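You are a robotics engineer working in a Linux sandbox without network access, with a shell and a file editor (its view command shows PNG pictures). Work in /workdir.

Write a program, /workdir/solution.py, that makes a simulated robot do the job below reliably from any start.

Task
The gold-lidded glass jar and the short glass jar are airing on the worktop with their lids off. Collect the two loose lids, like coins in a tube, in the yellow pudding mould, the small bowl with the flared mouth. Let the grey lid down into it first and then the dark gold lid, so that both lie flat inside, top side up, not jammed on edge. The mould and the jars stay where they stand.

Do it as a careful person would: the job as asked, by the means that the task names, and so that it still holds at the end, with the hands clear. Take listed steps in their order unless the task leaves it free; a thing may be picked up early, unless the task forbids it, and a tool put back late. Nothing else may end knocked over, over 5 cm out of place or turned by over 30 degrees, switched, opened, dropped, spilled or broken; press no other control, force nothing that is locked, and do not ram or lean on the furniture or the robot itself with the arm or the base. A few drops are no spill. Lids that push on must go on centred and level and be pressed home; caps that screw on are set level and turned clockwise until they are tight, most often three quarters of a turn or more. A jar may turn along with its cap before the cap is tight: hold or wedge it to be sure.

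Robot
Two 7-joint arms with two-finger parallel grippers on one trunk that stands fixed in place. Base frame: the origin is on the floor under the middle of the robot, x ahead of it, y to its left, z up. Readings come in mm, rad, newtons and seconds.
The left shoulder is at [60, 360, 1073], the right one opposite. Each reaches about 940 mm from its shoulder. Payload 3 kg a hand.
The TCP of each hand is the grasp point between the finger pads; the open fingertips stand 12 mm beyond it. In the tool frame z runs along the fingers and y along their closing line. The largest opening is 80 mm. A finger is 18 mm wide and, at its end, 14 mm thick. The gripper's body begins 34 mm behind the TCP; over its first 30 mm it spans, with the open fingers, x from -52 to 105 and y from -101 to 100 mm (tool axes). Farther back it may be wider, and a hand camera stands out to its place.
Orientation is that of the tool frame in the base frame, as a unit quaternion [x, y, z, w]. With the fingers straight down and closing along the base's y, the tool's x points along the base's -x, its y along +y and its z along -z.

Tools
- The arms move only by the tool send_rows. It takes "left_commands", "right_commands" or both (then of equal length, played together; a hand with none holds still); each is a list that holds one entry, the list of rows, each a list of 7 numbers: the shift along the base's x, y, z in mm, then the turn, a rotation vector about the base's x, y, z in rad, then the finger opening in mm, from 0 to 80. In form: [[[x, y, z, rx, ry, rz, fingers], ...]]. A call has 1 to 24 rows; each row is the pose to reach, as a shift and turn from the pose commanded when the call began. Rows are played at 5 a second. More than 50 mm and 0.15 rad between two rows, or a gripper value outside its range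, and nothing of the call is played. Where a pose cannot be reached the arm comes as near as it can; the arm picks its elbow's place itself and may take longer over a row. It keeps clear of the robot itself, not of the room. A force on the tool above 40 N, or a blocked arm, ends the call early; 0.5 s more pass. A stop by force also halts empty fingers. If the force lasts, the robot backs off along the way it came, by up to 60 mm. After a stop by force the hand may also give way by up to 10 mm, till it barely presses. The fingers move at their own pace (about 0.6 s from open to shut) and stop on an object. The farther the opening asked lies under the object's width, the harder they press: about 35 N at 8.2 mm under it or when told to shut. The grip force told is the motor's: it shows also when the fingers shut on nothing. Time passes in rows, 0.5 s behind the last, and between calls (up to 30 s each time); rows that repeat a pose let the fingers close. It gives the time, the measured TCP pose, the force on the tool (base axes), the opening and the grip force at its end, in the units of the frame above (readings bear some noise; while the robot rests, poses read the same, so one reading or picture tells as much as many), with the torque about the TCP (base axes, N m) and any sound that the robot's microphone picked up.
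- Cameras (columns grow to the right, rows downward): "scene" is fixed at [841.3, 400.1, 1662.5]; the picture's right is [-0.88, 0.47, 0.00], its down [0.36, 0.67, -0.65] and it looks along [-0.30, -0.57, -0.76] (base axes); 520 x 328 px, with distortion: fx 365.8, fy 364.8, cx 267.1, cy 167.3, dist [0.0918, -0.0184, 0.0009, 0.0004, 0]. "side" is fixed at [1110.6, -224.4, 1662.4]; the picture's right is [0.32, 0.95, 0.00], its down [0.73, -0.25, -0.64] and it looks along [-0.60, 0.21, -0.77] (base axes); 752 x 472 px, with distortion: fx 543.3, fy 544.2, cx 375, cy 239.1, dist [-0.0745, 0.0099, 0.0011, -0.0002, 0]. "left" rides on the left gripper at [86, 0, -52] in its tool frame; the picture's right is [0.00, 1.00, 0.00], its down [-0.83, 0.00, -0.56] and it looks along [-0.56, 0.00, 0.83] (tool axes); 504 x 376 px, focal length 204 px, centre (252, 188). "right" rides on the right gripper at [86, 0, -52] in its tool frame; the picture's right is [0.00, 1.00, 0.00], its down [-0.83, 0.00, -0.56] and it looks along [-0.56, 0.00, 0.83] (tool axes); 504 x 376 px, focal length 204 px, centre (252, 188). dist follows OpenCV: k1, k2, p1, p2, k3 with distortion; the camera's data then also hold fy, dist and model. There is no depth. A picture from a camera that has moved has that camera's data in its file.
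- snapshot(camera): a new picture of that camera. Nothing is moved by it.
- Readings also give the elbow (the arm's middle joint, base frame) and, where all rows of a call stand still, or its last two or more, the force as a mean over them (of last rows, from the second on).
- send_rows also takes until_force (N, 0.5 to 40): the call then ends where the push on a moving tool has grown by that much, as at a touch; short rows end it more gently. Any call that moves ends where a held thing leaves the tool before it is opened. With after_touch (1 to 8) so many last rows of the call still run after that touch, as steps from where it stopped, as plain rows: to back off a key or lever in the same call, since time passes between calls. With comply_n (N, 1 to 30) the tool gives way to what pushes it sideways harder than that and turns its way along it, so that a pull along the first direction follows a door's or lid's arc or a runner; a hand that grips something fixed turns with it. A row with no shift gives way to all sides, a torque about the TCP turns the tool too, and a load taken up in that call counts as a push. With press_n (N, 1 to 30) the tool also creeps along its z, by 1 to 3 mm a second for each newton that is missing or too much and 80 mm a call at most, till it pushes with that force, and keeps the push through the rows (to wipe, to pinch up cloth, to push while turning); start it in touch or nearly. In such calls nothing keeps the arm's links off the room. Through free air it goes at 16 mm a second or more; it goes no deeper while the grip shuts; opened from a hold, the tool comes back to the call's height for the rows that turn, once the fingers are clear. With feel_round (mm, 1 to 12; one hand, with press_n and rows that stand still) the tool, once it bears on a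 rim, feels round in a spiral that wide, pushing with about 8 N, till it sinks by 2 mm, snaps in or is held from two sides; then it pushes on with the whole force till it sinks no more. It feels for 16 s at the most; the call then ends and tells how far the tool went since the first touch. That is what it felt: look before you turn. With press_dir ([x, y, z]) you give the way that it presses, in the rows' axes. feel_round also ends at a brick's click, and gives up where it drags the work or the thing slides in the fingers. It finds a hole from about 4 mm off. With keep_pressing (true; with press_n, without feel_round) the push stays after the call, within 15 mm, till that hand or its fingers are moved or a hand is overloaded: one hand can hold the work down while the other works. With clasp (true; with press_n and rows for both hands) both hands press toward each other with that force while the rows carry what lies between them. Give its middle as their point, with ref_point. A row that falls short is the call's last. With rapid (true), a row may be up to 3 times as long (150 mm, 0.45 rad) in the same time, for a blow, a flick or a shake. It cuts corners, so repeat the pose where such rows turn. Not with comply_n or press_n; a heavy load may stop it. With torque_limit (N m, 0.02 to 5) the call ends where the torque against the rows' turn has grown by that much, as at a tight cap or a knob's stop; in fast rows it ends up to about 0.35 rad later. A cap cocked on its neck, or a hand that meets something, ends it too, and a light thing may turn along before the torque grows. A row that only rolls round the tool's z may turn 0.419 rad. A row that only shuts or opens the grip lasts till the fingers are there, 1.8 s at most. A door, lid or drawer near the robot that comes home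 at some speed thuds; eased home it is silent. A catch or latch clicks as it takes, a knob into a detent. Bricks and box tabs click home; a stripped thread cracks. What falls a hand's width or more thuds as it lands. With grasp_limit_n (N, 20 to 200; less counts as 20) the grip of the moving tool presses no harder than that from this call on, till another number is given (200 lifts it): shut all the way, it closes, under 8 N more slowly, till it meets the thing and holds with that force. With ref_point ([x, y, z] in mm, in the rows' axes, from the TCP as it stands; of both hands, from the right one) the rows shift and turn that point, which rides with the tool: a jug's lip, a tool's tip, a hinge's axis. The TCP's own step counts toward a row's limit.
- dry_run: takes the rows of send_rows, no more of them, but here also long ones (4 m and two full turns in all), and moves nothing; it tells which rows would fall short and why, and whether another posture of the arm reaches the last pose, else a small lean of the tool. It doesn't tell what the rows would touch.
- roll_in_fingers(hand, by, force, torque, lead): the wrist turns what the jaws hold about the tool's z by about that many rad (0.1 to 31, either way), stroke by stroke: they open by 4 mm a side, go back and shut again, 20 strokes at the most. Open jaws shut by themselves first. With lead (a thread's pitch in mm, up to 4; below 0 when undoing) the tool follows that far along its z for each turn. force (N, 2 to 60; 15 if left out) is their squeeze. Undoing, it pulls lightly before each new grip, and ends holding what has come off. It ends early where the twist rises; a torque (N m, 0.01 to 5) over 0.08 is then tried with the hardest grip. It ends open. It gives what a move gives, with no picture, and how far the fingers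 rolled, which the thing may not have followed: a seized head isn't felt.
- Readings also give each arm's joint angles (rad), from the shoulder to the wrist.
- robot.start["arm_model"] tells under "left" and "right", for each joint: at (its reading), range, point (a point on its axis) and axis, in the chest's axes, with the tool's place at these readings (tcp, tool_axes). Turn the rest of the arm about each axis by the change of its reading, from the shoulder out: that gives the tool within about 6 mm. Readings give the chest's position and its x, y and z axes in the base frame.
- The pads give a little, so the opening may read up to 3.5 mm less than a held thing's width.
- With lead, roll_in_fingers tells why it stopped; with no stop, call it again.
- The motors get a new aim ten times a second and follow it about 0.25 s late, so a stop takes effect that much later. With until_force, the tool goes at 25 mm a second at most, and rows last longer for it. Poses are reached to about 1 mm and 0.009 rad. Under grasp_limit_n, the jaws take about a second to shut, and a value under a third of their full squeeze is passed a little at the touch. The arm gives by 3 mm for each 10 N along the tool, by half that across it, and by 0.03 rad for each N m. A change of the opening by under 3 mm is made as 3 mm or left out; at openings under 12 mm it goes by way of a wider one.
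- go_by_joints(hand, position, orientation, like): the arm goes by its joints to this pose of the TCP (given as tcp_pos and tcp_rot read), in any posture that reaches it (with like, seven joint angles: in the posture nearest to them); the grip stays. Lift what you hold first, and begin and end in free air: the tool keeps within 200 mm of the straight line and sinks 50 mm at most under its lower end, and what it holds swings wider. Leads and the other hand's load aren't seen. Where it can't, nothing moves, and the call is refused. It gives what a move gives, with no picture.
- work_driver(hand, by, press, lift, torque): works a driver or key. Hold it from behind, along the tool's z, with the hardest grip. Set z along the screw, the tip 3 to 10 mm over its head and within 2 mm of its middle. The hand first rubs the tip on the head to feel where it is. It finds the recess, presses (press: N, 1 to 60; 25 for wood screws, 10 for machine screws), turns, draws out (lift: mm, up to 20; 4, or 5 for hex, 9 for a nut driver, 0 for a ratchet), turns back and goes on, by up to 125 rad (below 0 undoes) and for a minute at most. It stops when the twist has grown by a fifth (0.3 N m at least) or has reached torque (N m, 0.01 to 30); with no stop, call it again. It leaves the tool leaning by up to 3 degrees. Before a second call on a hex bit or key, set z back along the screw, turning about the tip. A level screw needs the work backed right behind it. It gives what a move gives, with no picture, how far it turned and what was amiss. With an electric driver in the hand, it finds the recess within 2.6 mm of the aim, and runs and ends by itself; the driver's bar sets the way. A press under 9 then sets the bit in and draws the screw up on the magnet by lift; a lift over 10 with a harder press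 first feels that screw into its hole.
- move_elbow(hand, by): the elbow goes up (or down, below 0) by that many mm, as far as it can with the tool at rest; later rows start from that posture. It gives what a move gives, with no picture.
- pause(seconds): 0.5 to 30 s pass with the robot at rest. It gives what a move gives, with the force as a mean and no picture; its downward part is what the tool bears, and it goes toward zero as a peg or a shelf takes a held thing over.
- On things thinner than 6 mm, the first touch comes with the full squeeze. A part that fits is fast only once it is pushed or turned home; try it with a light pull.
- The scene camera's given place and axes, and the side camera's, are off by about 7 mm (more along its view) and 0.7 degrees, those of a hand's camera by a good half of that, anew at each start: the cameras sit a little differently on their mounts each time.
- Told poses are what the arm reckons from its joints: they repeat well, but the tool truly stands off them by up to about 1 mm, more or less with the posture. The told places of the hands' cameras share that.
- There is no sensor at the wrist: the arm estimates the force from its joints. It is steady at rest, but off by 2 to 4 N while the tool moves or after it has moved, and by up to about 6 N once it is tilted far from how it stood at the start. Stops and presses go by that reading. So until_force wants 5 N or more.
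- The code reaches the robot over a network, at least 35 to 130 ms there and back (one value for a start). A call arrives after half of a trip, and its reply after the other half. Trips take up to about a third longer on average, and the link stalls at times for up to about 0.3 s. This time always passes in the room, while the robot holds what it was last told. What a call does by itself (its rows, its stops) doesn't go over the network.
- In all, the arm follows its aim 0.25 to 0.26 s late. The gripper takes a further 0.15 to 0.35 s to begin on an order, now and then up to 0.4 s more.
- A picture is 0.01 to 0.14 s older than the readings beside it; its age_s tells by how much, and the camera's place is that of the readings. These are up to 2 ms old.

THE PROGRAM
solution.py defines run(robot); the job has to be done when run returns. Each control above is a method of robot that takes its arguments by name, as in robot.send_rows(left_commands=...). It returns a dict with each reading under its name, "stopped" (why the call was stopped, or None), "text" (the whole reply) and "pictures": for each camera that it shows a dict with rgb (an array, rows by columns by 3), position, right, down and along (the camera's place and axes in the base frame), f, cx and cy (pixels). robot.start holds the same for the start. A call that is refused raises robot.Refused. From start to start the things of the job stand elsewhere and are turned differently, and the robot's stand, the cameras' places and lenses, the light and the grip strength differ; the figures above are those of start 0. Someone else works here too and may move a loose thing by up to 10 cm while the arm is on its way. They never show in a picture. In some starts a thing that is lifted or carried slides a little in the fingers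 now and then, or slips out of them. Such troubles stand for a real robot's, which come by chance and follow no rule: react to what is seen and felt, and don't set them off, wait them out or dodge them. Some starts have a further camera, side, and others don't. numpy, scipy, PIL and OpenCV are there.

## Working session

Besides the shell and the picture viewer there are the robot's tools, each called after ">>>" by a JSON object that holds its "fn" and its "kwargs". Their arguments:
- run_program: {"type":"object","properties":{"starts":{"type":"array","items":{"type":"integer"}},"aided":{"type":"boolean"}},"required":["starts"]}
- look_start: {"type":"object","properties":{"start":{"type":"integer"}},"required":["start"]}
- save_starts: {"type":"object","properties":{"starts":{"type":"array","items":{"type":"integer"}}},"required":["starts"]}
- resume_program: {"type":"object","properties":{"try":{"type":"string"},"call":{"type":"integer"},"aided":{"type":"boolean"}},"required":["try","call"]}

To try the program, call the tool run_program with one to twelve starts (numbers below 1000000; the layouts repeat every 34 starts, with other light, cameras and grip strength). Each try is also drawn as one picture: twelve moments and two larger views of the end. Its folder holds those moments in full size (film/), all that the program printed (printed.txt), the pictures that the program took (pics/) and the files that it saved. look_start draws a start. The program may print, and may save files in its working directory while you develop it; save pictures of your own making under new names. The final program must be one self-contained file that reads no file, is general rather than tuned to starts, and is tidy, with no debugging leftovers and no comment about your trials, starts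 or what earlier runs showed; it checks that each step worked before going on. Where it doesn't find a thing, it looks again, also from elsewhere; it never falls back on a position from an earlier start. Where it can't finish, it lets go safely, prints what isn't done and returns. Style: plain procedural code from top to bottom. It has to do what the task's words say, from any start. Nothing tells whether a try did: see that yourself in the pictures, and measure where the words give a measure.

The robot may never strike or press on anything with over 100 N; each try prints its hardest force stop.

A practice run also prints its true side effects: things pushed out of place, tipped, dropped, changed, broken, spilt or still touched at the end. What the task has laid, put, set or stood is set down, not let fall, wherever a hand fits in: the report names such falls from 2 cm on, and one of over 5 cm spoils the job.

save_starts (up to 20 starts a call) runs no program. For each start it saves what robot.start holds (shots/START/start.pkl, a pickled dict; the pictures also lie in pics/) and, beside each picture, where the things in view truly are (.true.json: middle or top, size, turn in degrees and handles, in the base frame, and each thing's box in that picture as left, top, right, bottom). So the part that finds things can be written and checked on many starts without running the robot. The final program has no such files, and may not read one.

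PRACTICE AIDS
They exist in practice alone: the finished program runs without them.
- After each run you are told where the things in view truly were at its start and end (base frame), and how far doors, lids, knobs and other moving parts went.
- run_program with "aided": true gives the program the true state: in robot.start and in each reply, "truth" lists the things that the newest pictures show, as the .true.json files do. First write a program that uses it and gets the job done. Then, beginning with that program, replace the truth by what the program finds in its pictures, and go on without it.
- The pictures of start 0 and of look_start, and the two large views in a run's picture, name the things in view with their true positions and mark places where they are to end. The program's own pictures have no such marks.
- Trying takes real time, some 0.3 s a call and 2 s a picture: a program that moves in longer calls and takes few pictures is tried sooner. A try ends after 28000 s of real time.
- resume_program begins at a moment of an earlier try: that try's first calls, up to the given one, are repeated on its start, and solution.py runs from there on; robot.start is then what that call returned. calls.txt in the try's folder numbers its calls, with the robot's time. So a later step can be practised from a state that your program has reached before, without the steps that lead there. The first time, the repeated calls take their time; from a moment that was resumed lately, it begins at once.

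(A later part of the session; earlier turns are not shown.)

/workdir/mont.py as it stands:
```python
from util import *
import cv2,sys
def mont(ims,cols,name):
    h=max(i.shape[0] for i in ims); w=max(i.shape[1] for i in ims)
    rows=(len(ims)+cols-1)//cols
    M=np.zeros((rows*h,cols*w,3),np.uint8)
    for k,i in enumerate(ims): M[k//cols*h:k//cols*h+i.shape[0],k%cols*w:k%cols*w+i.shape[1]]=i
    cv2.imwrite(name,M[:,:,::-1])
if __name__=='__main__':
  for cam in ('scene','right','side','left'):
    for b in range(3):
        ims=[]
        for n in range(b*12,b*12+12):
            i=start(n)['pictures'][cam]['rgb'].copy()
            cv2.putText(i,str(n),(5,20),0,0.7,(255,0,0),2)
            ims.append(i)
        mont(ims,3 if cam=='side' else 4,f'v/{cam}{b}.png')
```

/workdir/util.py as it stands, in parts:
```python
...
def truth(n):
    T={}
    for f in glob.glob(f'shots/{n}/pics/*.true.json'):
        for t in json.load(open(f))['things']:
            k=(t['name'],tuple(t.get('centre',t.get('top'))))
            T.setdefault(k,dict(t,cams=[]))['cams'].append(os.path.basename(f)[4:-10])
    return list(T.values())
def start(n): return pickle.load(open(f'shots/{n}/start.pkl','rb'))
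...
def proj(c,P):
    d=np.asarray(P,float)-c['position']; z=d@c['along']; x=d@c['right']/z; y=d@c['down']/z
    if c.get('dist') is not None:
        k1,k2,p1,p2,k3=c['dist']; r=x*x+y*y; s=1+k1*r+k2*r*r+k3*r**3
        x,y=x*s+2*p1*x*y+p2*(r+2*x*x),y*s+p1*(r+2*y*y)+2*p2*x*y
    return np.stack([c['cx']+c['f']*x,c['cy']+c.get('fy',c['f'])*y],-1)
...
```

View /workdir/v/a.png

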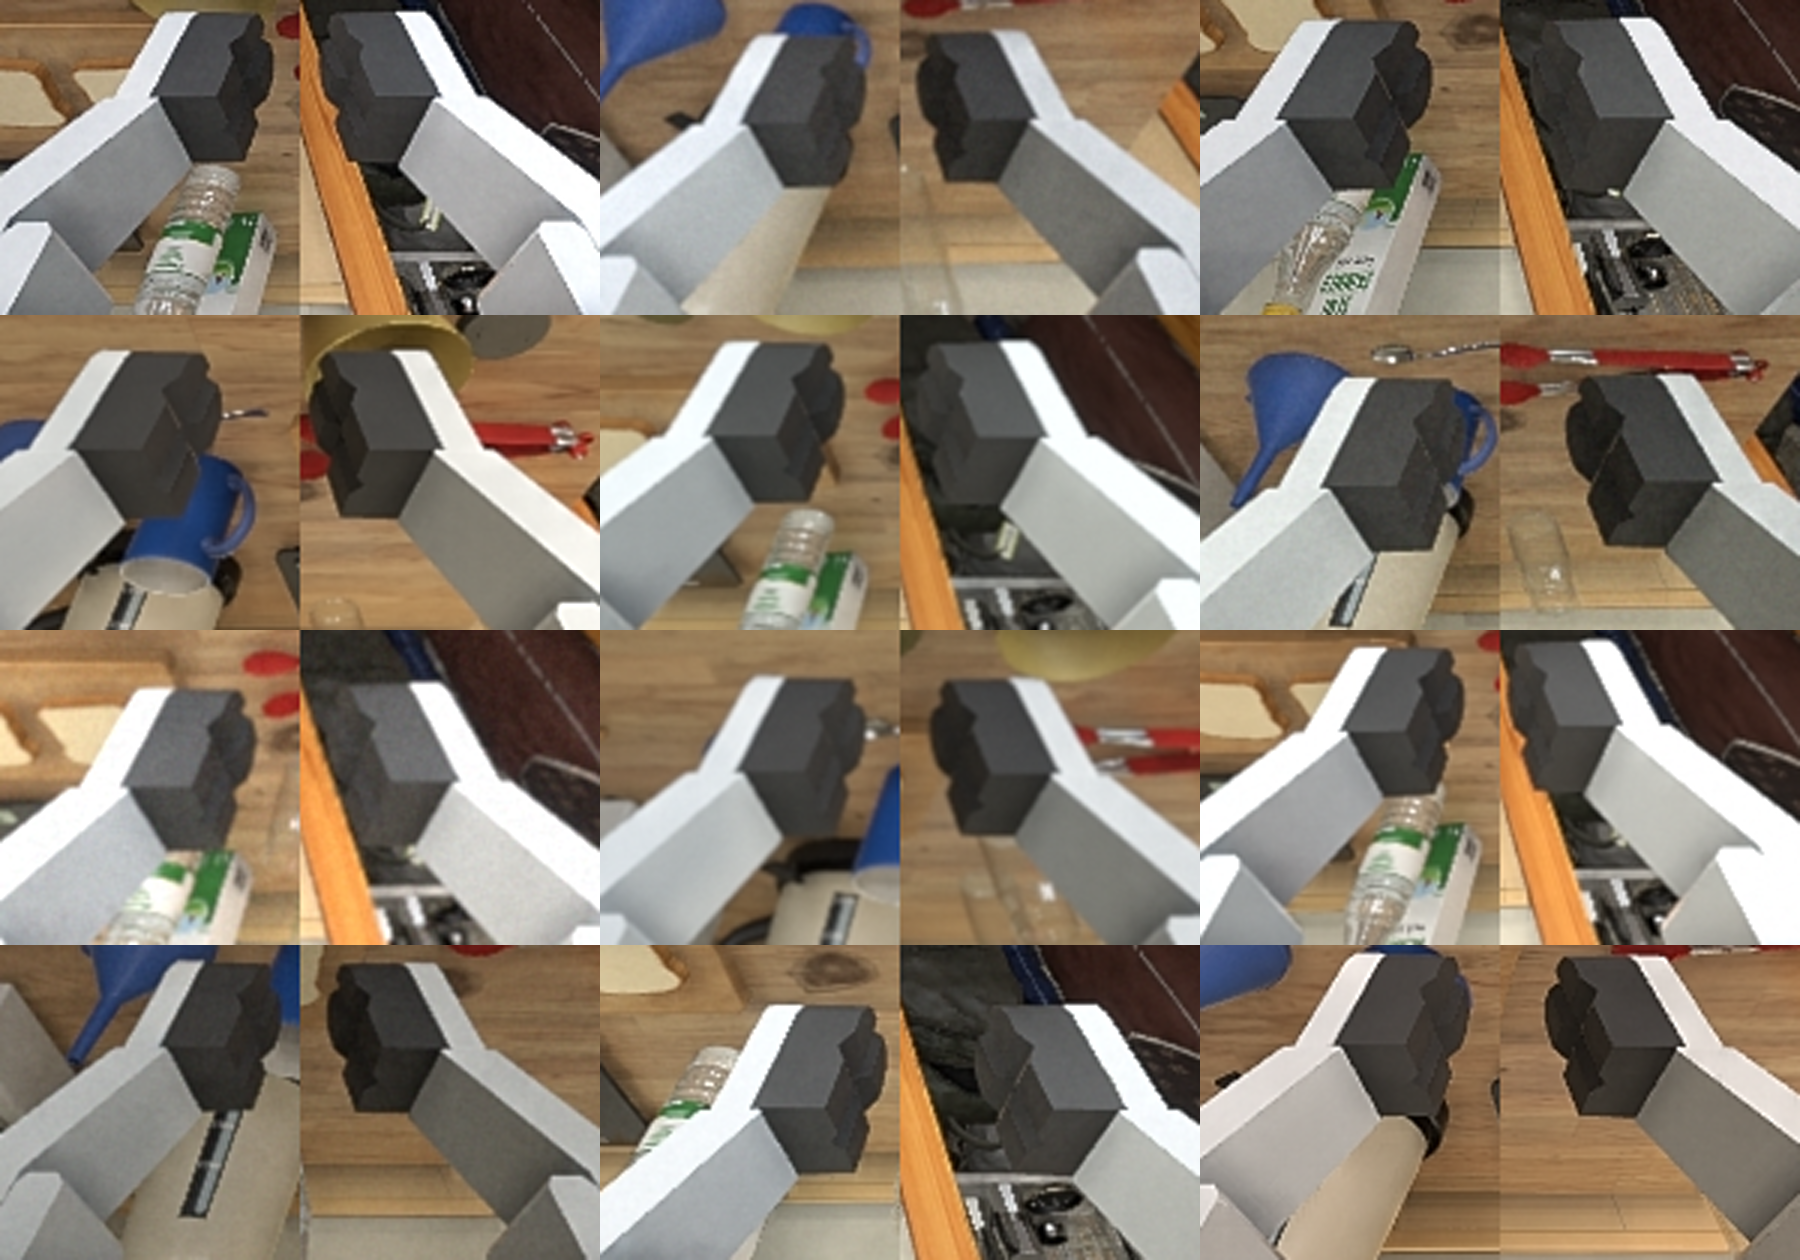

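View /workdir/v/b.png

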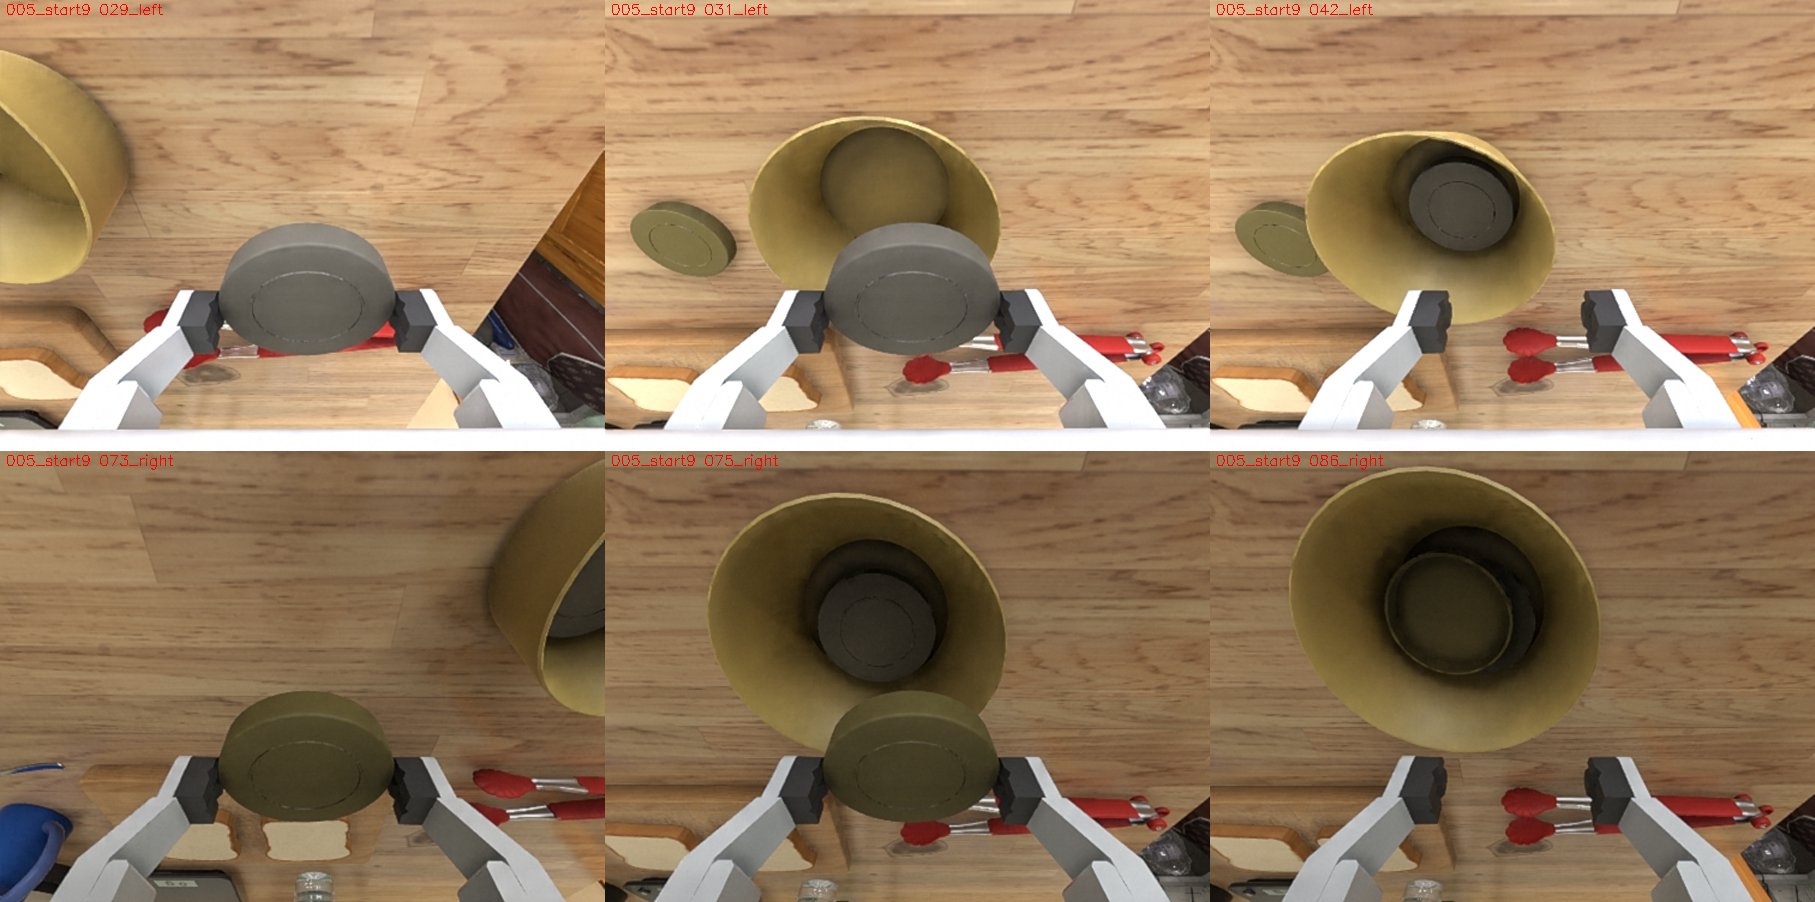

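```bash
cd /workdir; cat >> util.py <<'E'
def tpos(n):
    T=truth(n)
    m=np.array([t for t in T if t['name']=='flan mould'][0]['top'][:2])
    L=sorted([t for t in T if t['name']=='jar lid'],key=lambda t:-t['size'][0])
    return dict(mould=m,grey=np.array(L[0]['centre'][:2]),gold=np.array(L[1]['centre'][:2]))
E
cat > cs.py <<'E'
from util import *
from mont import mont
def feat(rgb):
    L=np.log(cv2.GaussianBlur(rgb.astype(np.float32),(0,0),0.7)+6)
    return np.dstack([L[...,1]-L[...,0],L[...,2]-L[...,1],L[...,1]])
def samp(c,F,P):
    q=(proj(c,P)-0.5).astype(np.float32).reshape(-1,1,2)
    return cv2.remap(F,q[...,0],q[...,1],cv2.INTER_LINEAR,borderValue=(np.nan,)*3)[:,0]
def disc(p,z,r0,r1):
    a=np.random.rand(300)*6.283;r=np.sqrt(np.random.uniform(r0**2,r1**2,300))
    return np.c_[p[0]+r*np.cos(a),p[1]+r*np.sin(a),np.full(300,z)]
R={}
ims=[]
for n in range(40):
    s=start(n);t=tpos(n)
    for cam,c in s['pictures'].items():
        F=feat(c['rgb'])
        w=np.nanmedian(samp(c,F,disc((t['grey']+t['gold'])/2,900,0,250)),0)
        R.setdefault('wood',[]).append(w)
        for k,z,r in (('mould',960,50),('grey',912,22),('gold',912,22)):
            v=np.nanmedian(samp(c,F,disc(t[k],z,0,r)),0)-w
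            R.setdefault(k,[]).append(v)
        if n in (0,3,8,21) :
            d=F-w; ims.append(cv2.resize(np.clip(np.dstack([128+d[...,0]*500,128+d[...,0]*0-d[...,1]*200,128+d[...,1]*200]),0,255).astype(np.uint8),(504,340)))
np.set_printoptions(precision=3,suppress=True)
for k,v in R.items(): print(k);print(np.nanpercentile(v,[0,3,10,50,90,97,100],axis=0).T)
mont(ims,4,'v/a.png')
E
python3 cs.py
```

```text
wood
[[-0.302 -0.262 -0.243 -0.207 -0.174 -0.14  -0.114]
 [-0.475 -0.359 -0.349 -0.313 -0.266 -0.252 -0.231]
 [ 4.447  4.561  4.634  4.778  4.877  4.941  5.054]]
mould
[[-0.039 -0.035 -0.024  0.016  0.04   0.061  0.206]
 [-0.432 -0.412 -0.392 -0.297 -0.247 -0.182  0.304]
 [-0.765 -0.534 -0.497 -0.375 -0.186 -0.112 -0.026]]
grey
[[ 0.123  0.13   0.135  0.148  0.158  0.163  0.17 ]
 [ 0.102  0.141  0.147  0.167  0.182  0.189  0.201]
 [-0.34  -0.31  -0.285 -0.2   -0.085 -0.035  0.036]]
gold
[[ 0.055  0.083  0.09   0.103  0.114  0.118  0.122]
 [-0.216 -0.18  -0.17  -0.152 -0.093 -0.075 -0.053]
 [-0.404 -0.38  -0.348 -0.266 -0.174 -0.136 -0.026]]
```

View /workdir/v/a.png

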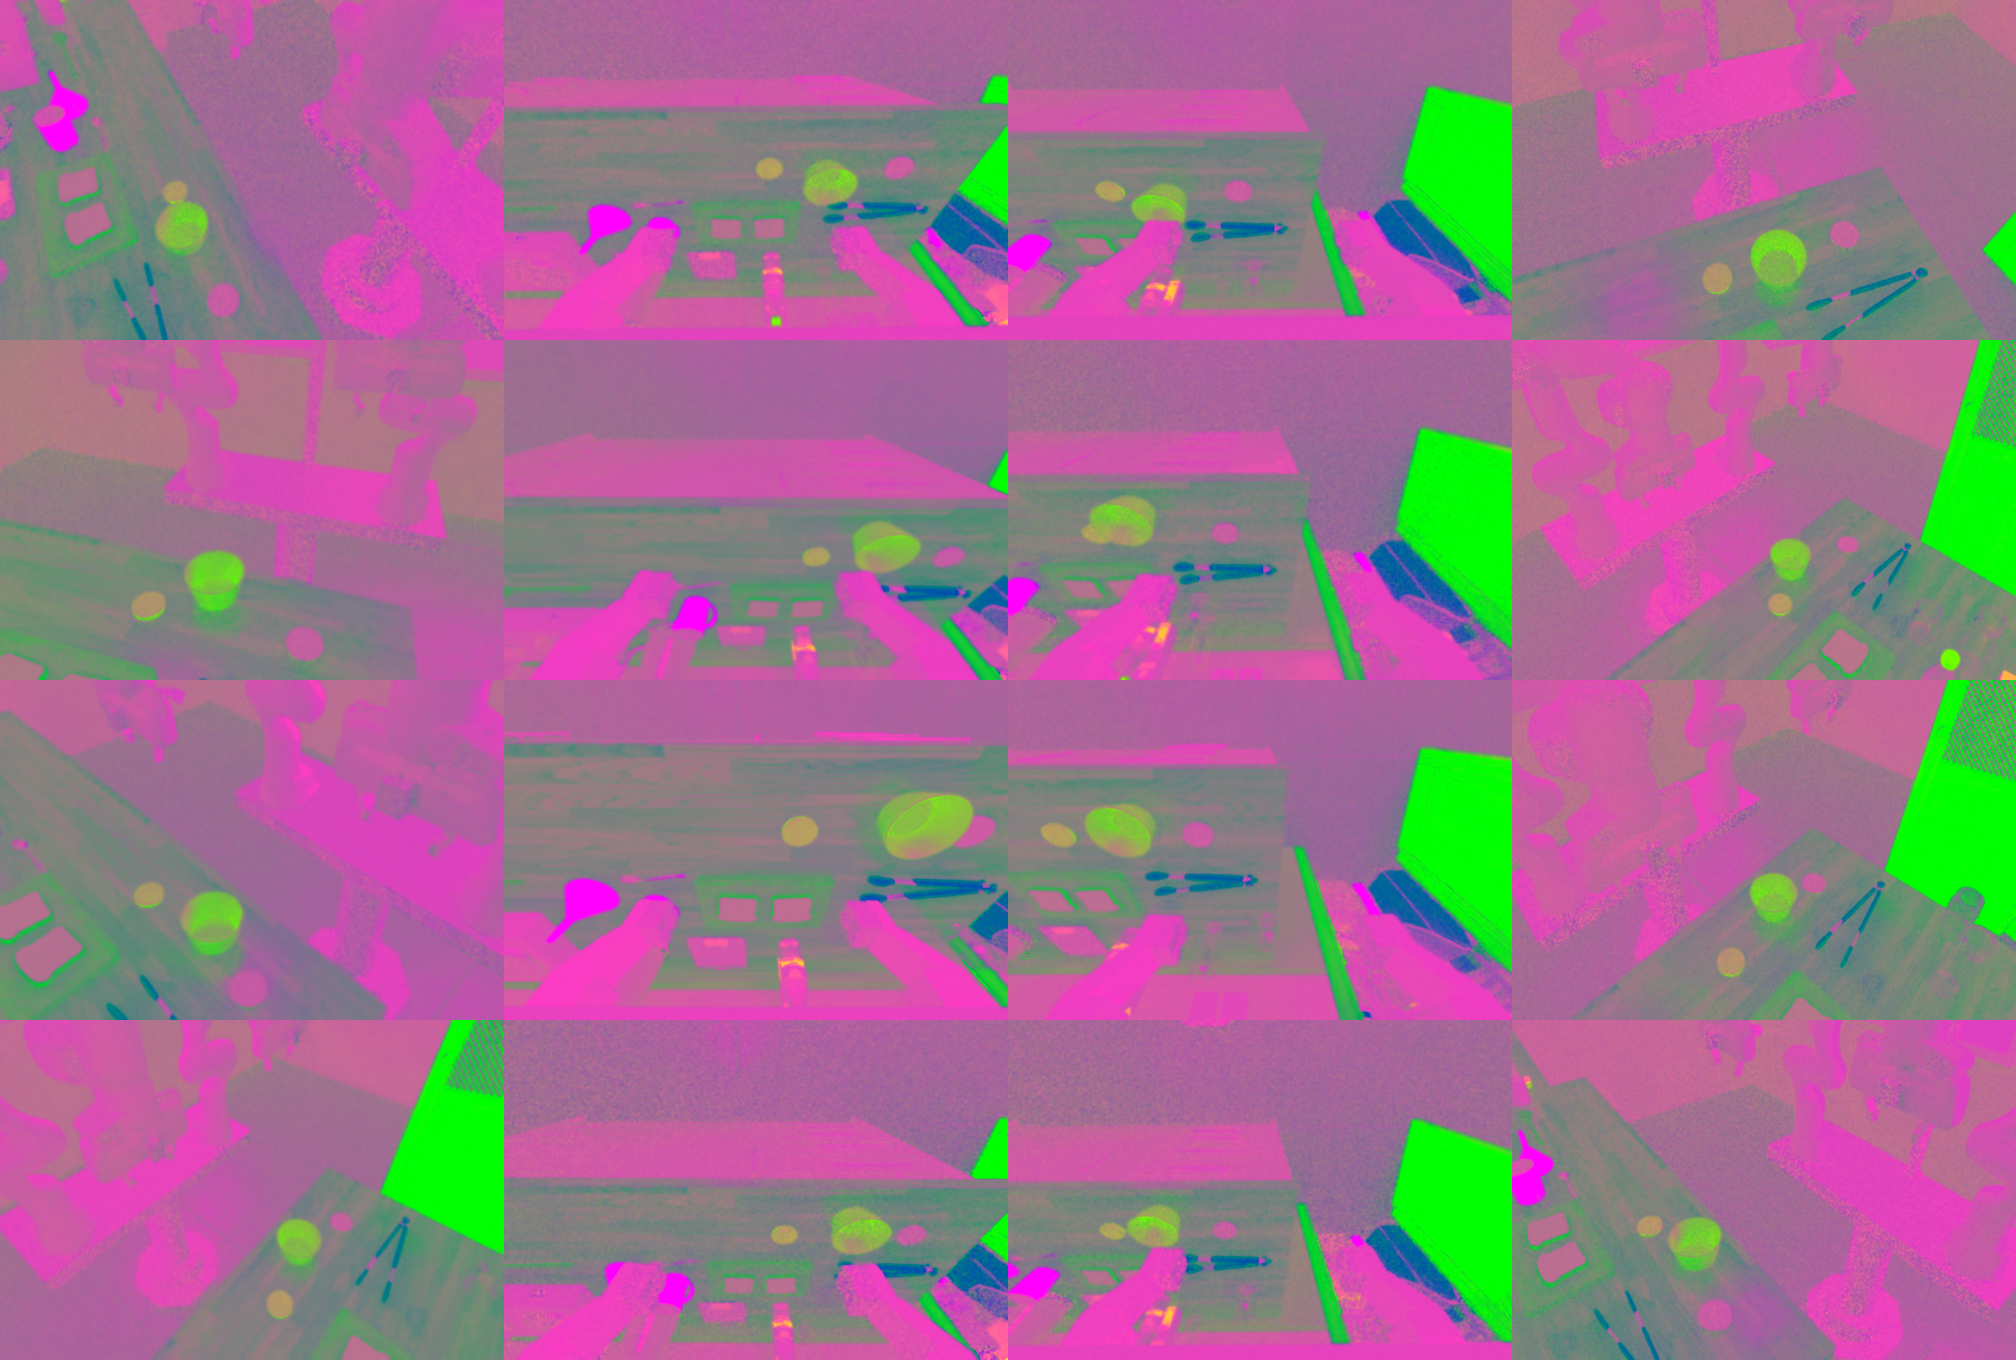

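```bash
cd /workdir; cat > fcal.py <<'E'
from util import *
from scipy.spatial.transform import Rotation as Rot
from scipy.ndimage import map_coordinates as mc
from scipy.optimize import minimize
def pad_edges(g,X=9,Y=8.6,Z=-6):
    P=[];Q=[]
    for s in (-1,1):
        y=s*(g/2+Y)
        for z in np.linspace(Z+2,Z+13,12): P.append([X,y,z]);Q.append([0,s,0])
        for x in np.linspace(X-15,X-2,12): P.append([x,y,Z]);Q.append([0,s,0])
    return np.array(P),np.array(Q)
def cal(c,p,R,g,**k):
    G=cv2.GaussianBlur(c['rgb'].mean(2).astype(np.float32),(0,0),0.8)
    P,Q=pad_edges(g,**k)
    def score(D):
        W=p+R.apply((P+D[:,None]).reshape(-1,3)); o=R.apply(np.tile(Q,(len(D),1)))*0.8
        a=proj(c,W+o)-0.5;b=proj(c,W-o)-0.5
        va=mc(G,a[:,::-1].T,order=1);vb=mc(G,b[:,::-1].T,order=1)
        return (np.log(va+20)-np.log(vb+20)).reshape(len(D),-1).mean(1)
    best=np.zeros(3)
    for st,n in ((1,9),(0.25,5),(0.1,3)):
        r=np.arange(-n,n+1)*st
        D=best+np.stack(np.meshgrid(r,r,r),-1).reshape(-1,3)
        s=score(D);best=D[s.argmax()]
    return best,s.max()
if __name__=='__main__':
    A=[]
    for n in range(40):
        s=start(n)
        for h in ('left','right'):
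            d,sc=cal(s['pictures'][h],np.array(s[h+'_tcp_pos']),Rot.from_quat(s[h+'_tcp_rot']),80)
            A.append([*d,sc])
    A=np.array(A);np.set_printoptions(precision=2,suppress=True)
    print(A[:16]);print(A.mean(0),A.std(0),A.min(0),A.max(0))
E
time python3 fcal.py
```

```text
[[-0.5  -0.65  6.75  0.93]
 [-2.85 -1.85  4.1   0.82]
 [ 8.25 -3.15 -1.85  0.89]
 [ 4.25 -6.   -1.85  0.92]
 [ 3.1  -3.35  1.4   0.84]
 [ 3.4   2.5  -5.35  0.91]
 [-1.4  -1.25 -1.25  0.75]
 [-1.6  -0.65  0.35  0.83]
 [-2.85 -4.    3.75  0.88]
 [ 0.15  0.65  2.1   0.84]
 [ 6.9  -1.4  -5.4   0.96]
 [ 0.65 -0.9   1.9   0.85]
 [-1.85 -2.6   7.1   0.82]
 [-1.35  0.75  6.15  0.89]
 [ 0.4  -3.    4.65  0.91]
 [ 4.15 -3.   -1.5   0.88]]
[1.13 0.08 0.73 0.86] [3.15 2.53 4.18 0.08] [-5.15 -6.4  -8.25  0.49] [8.25 5.9  9.5  0.96]
real	0m3.893s
user	0m6.511s
sys	0m0.873s
```

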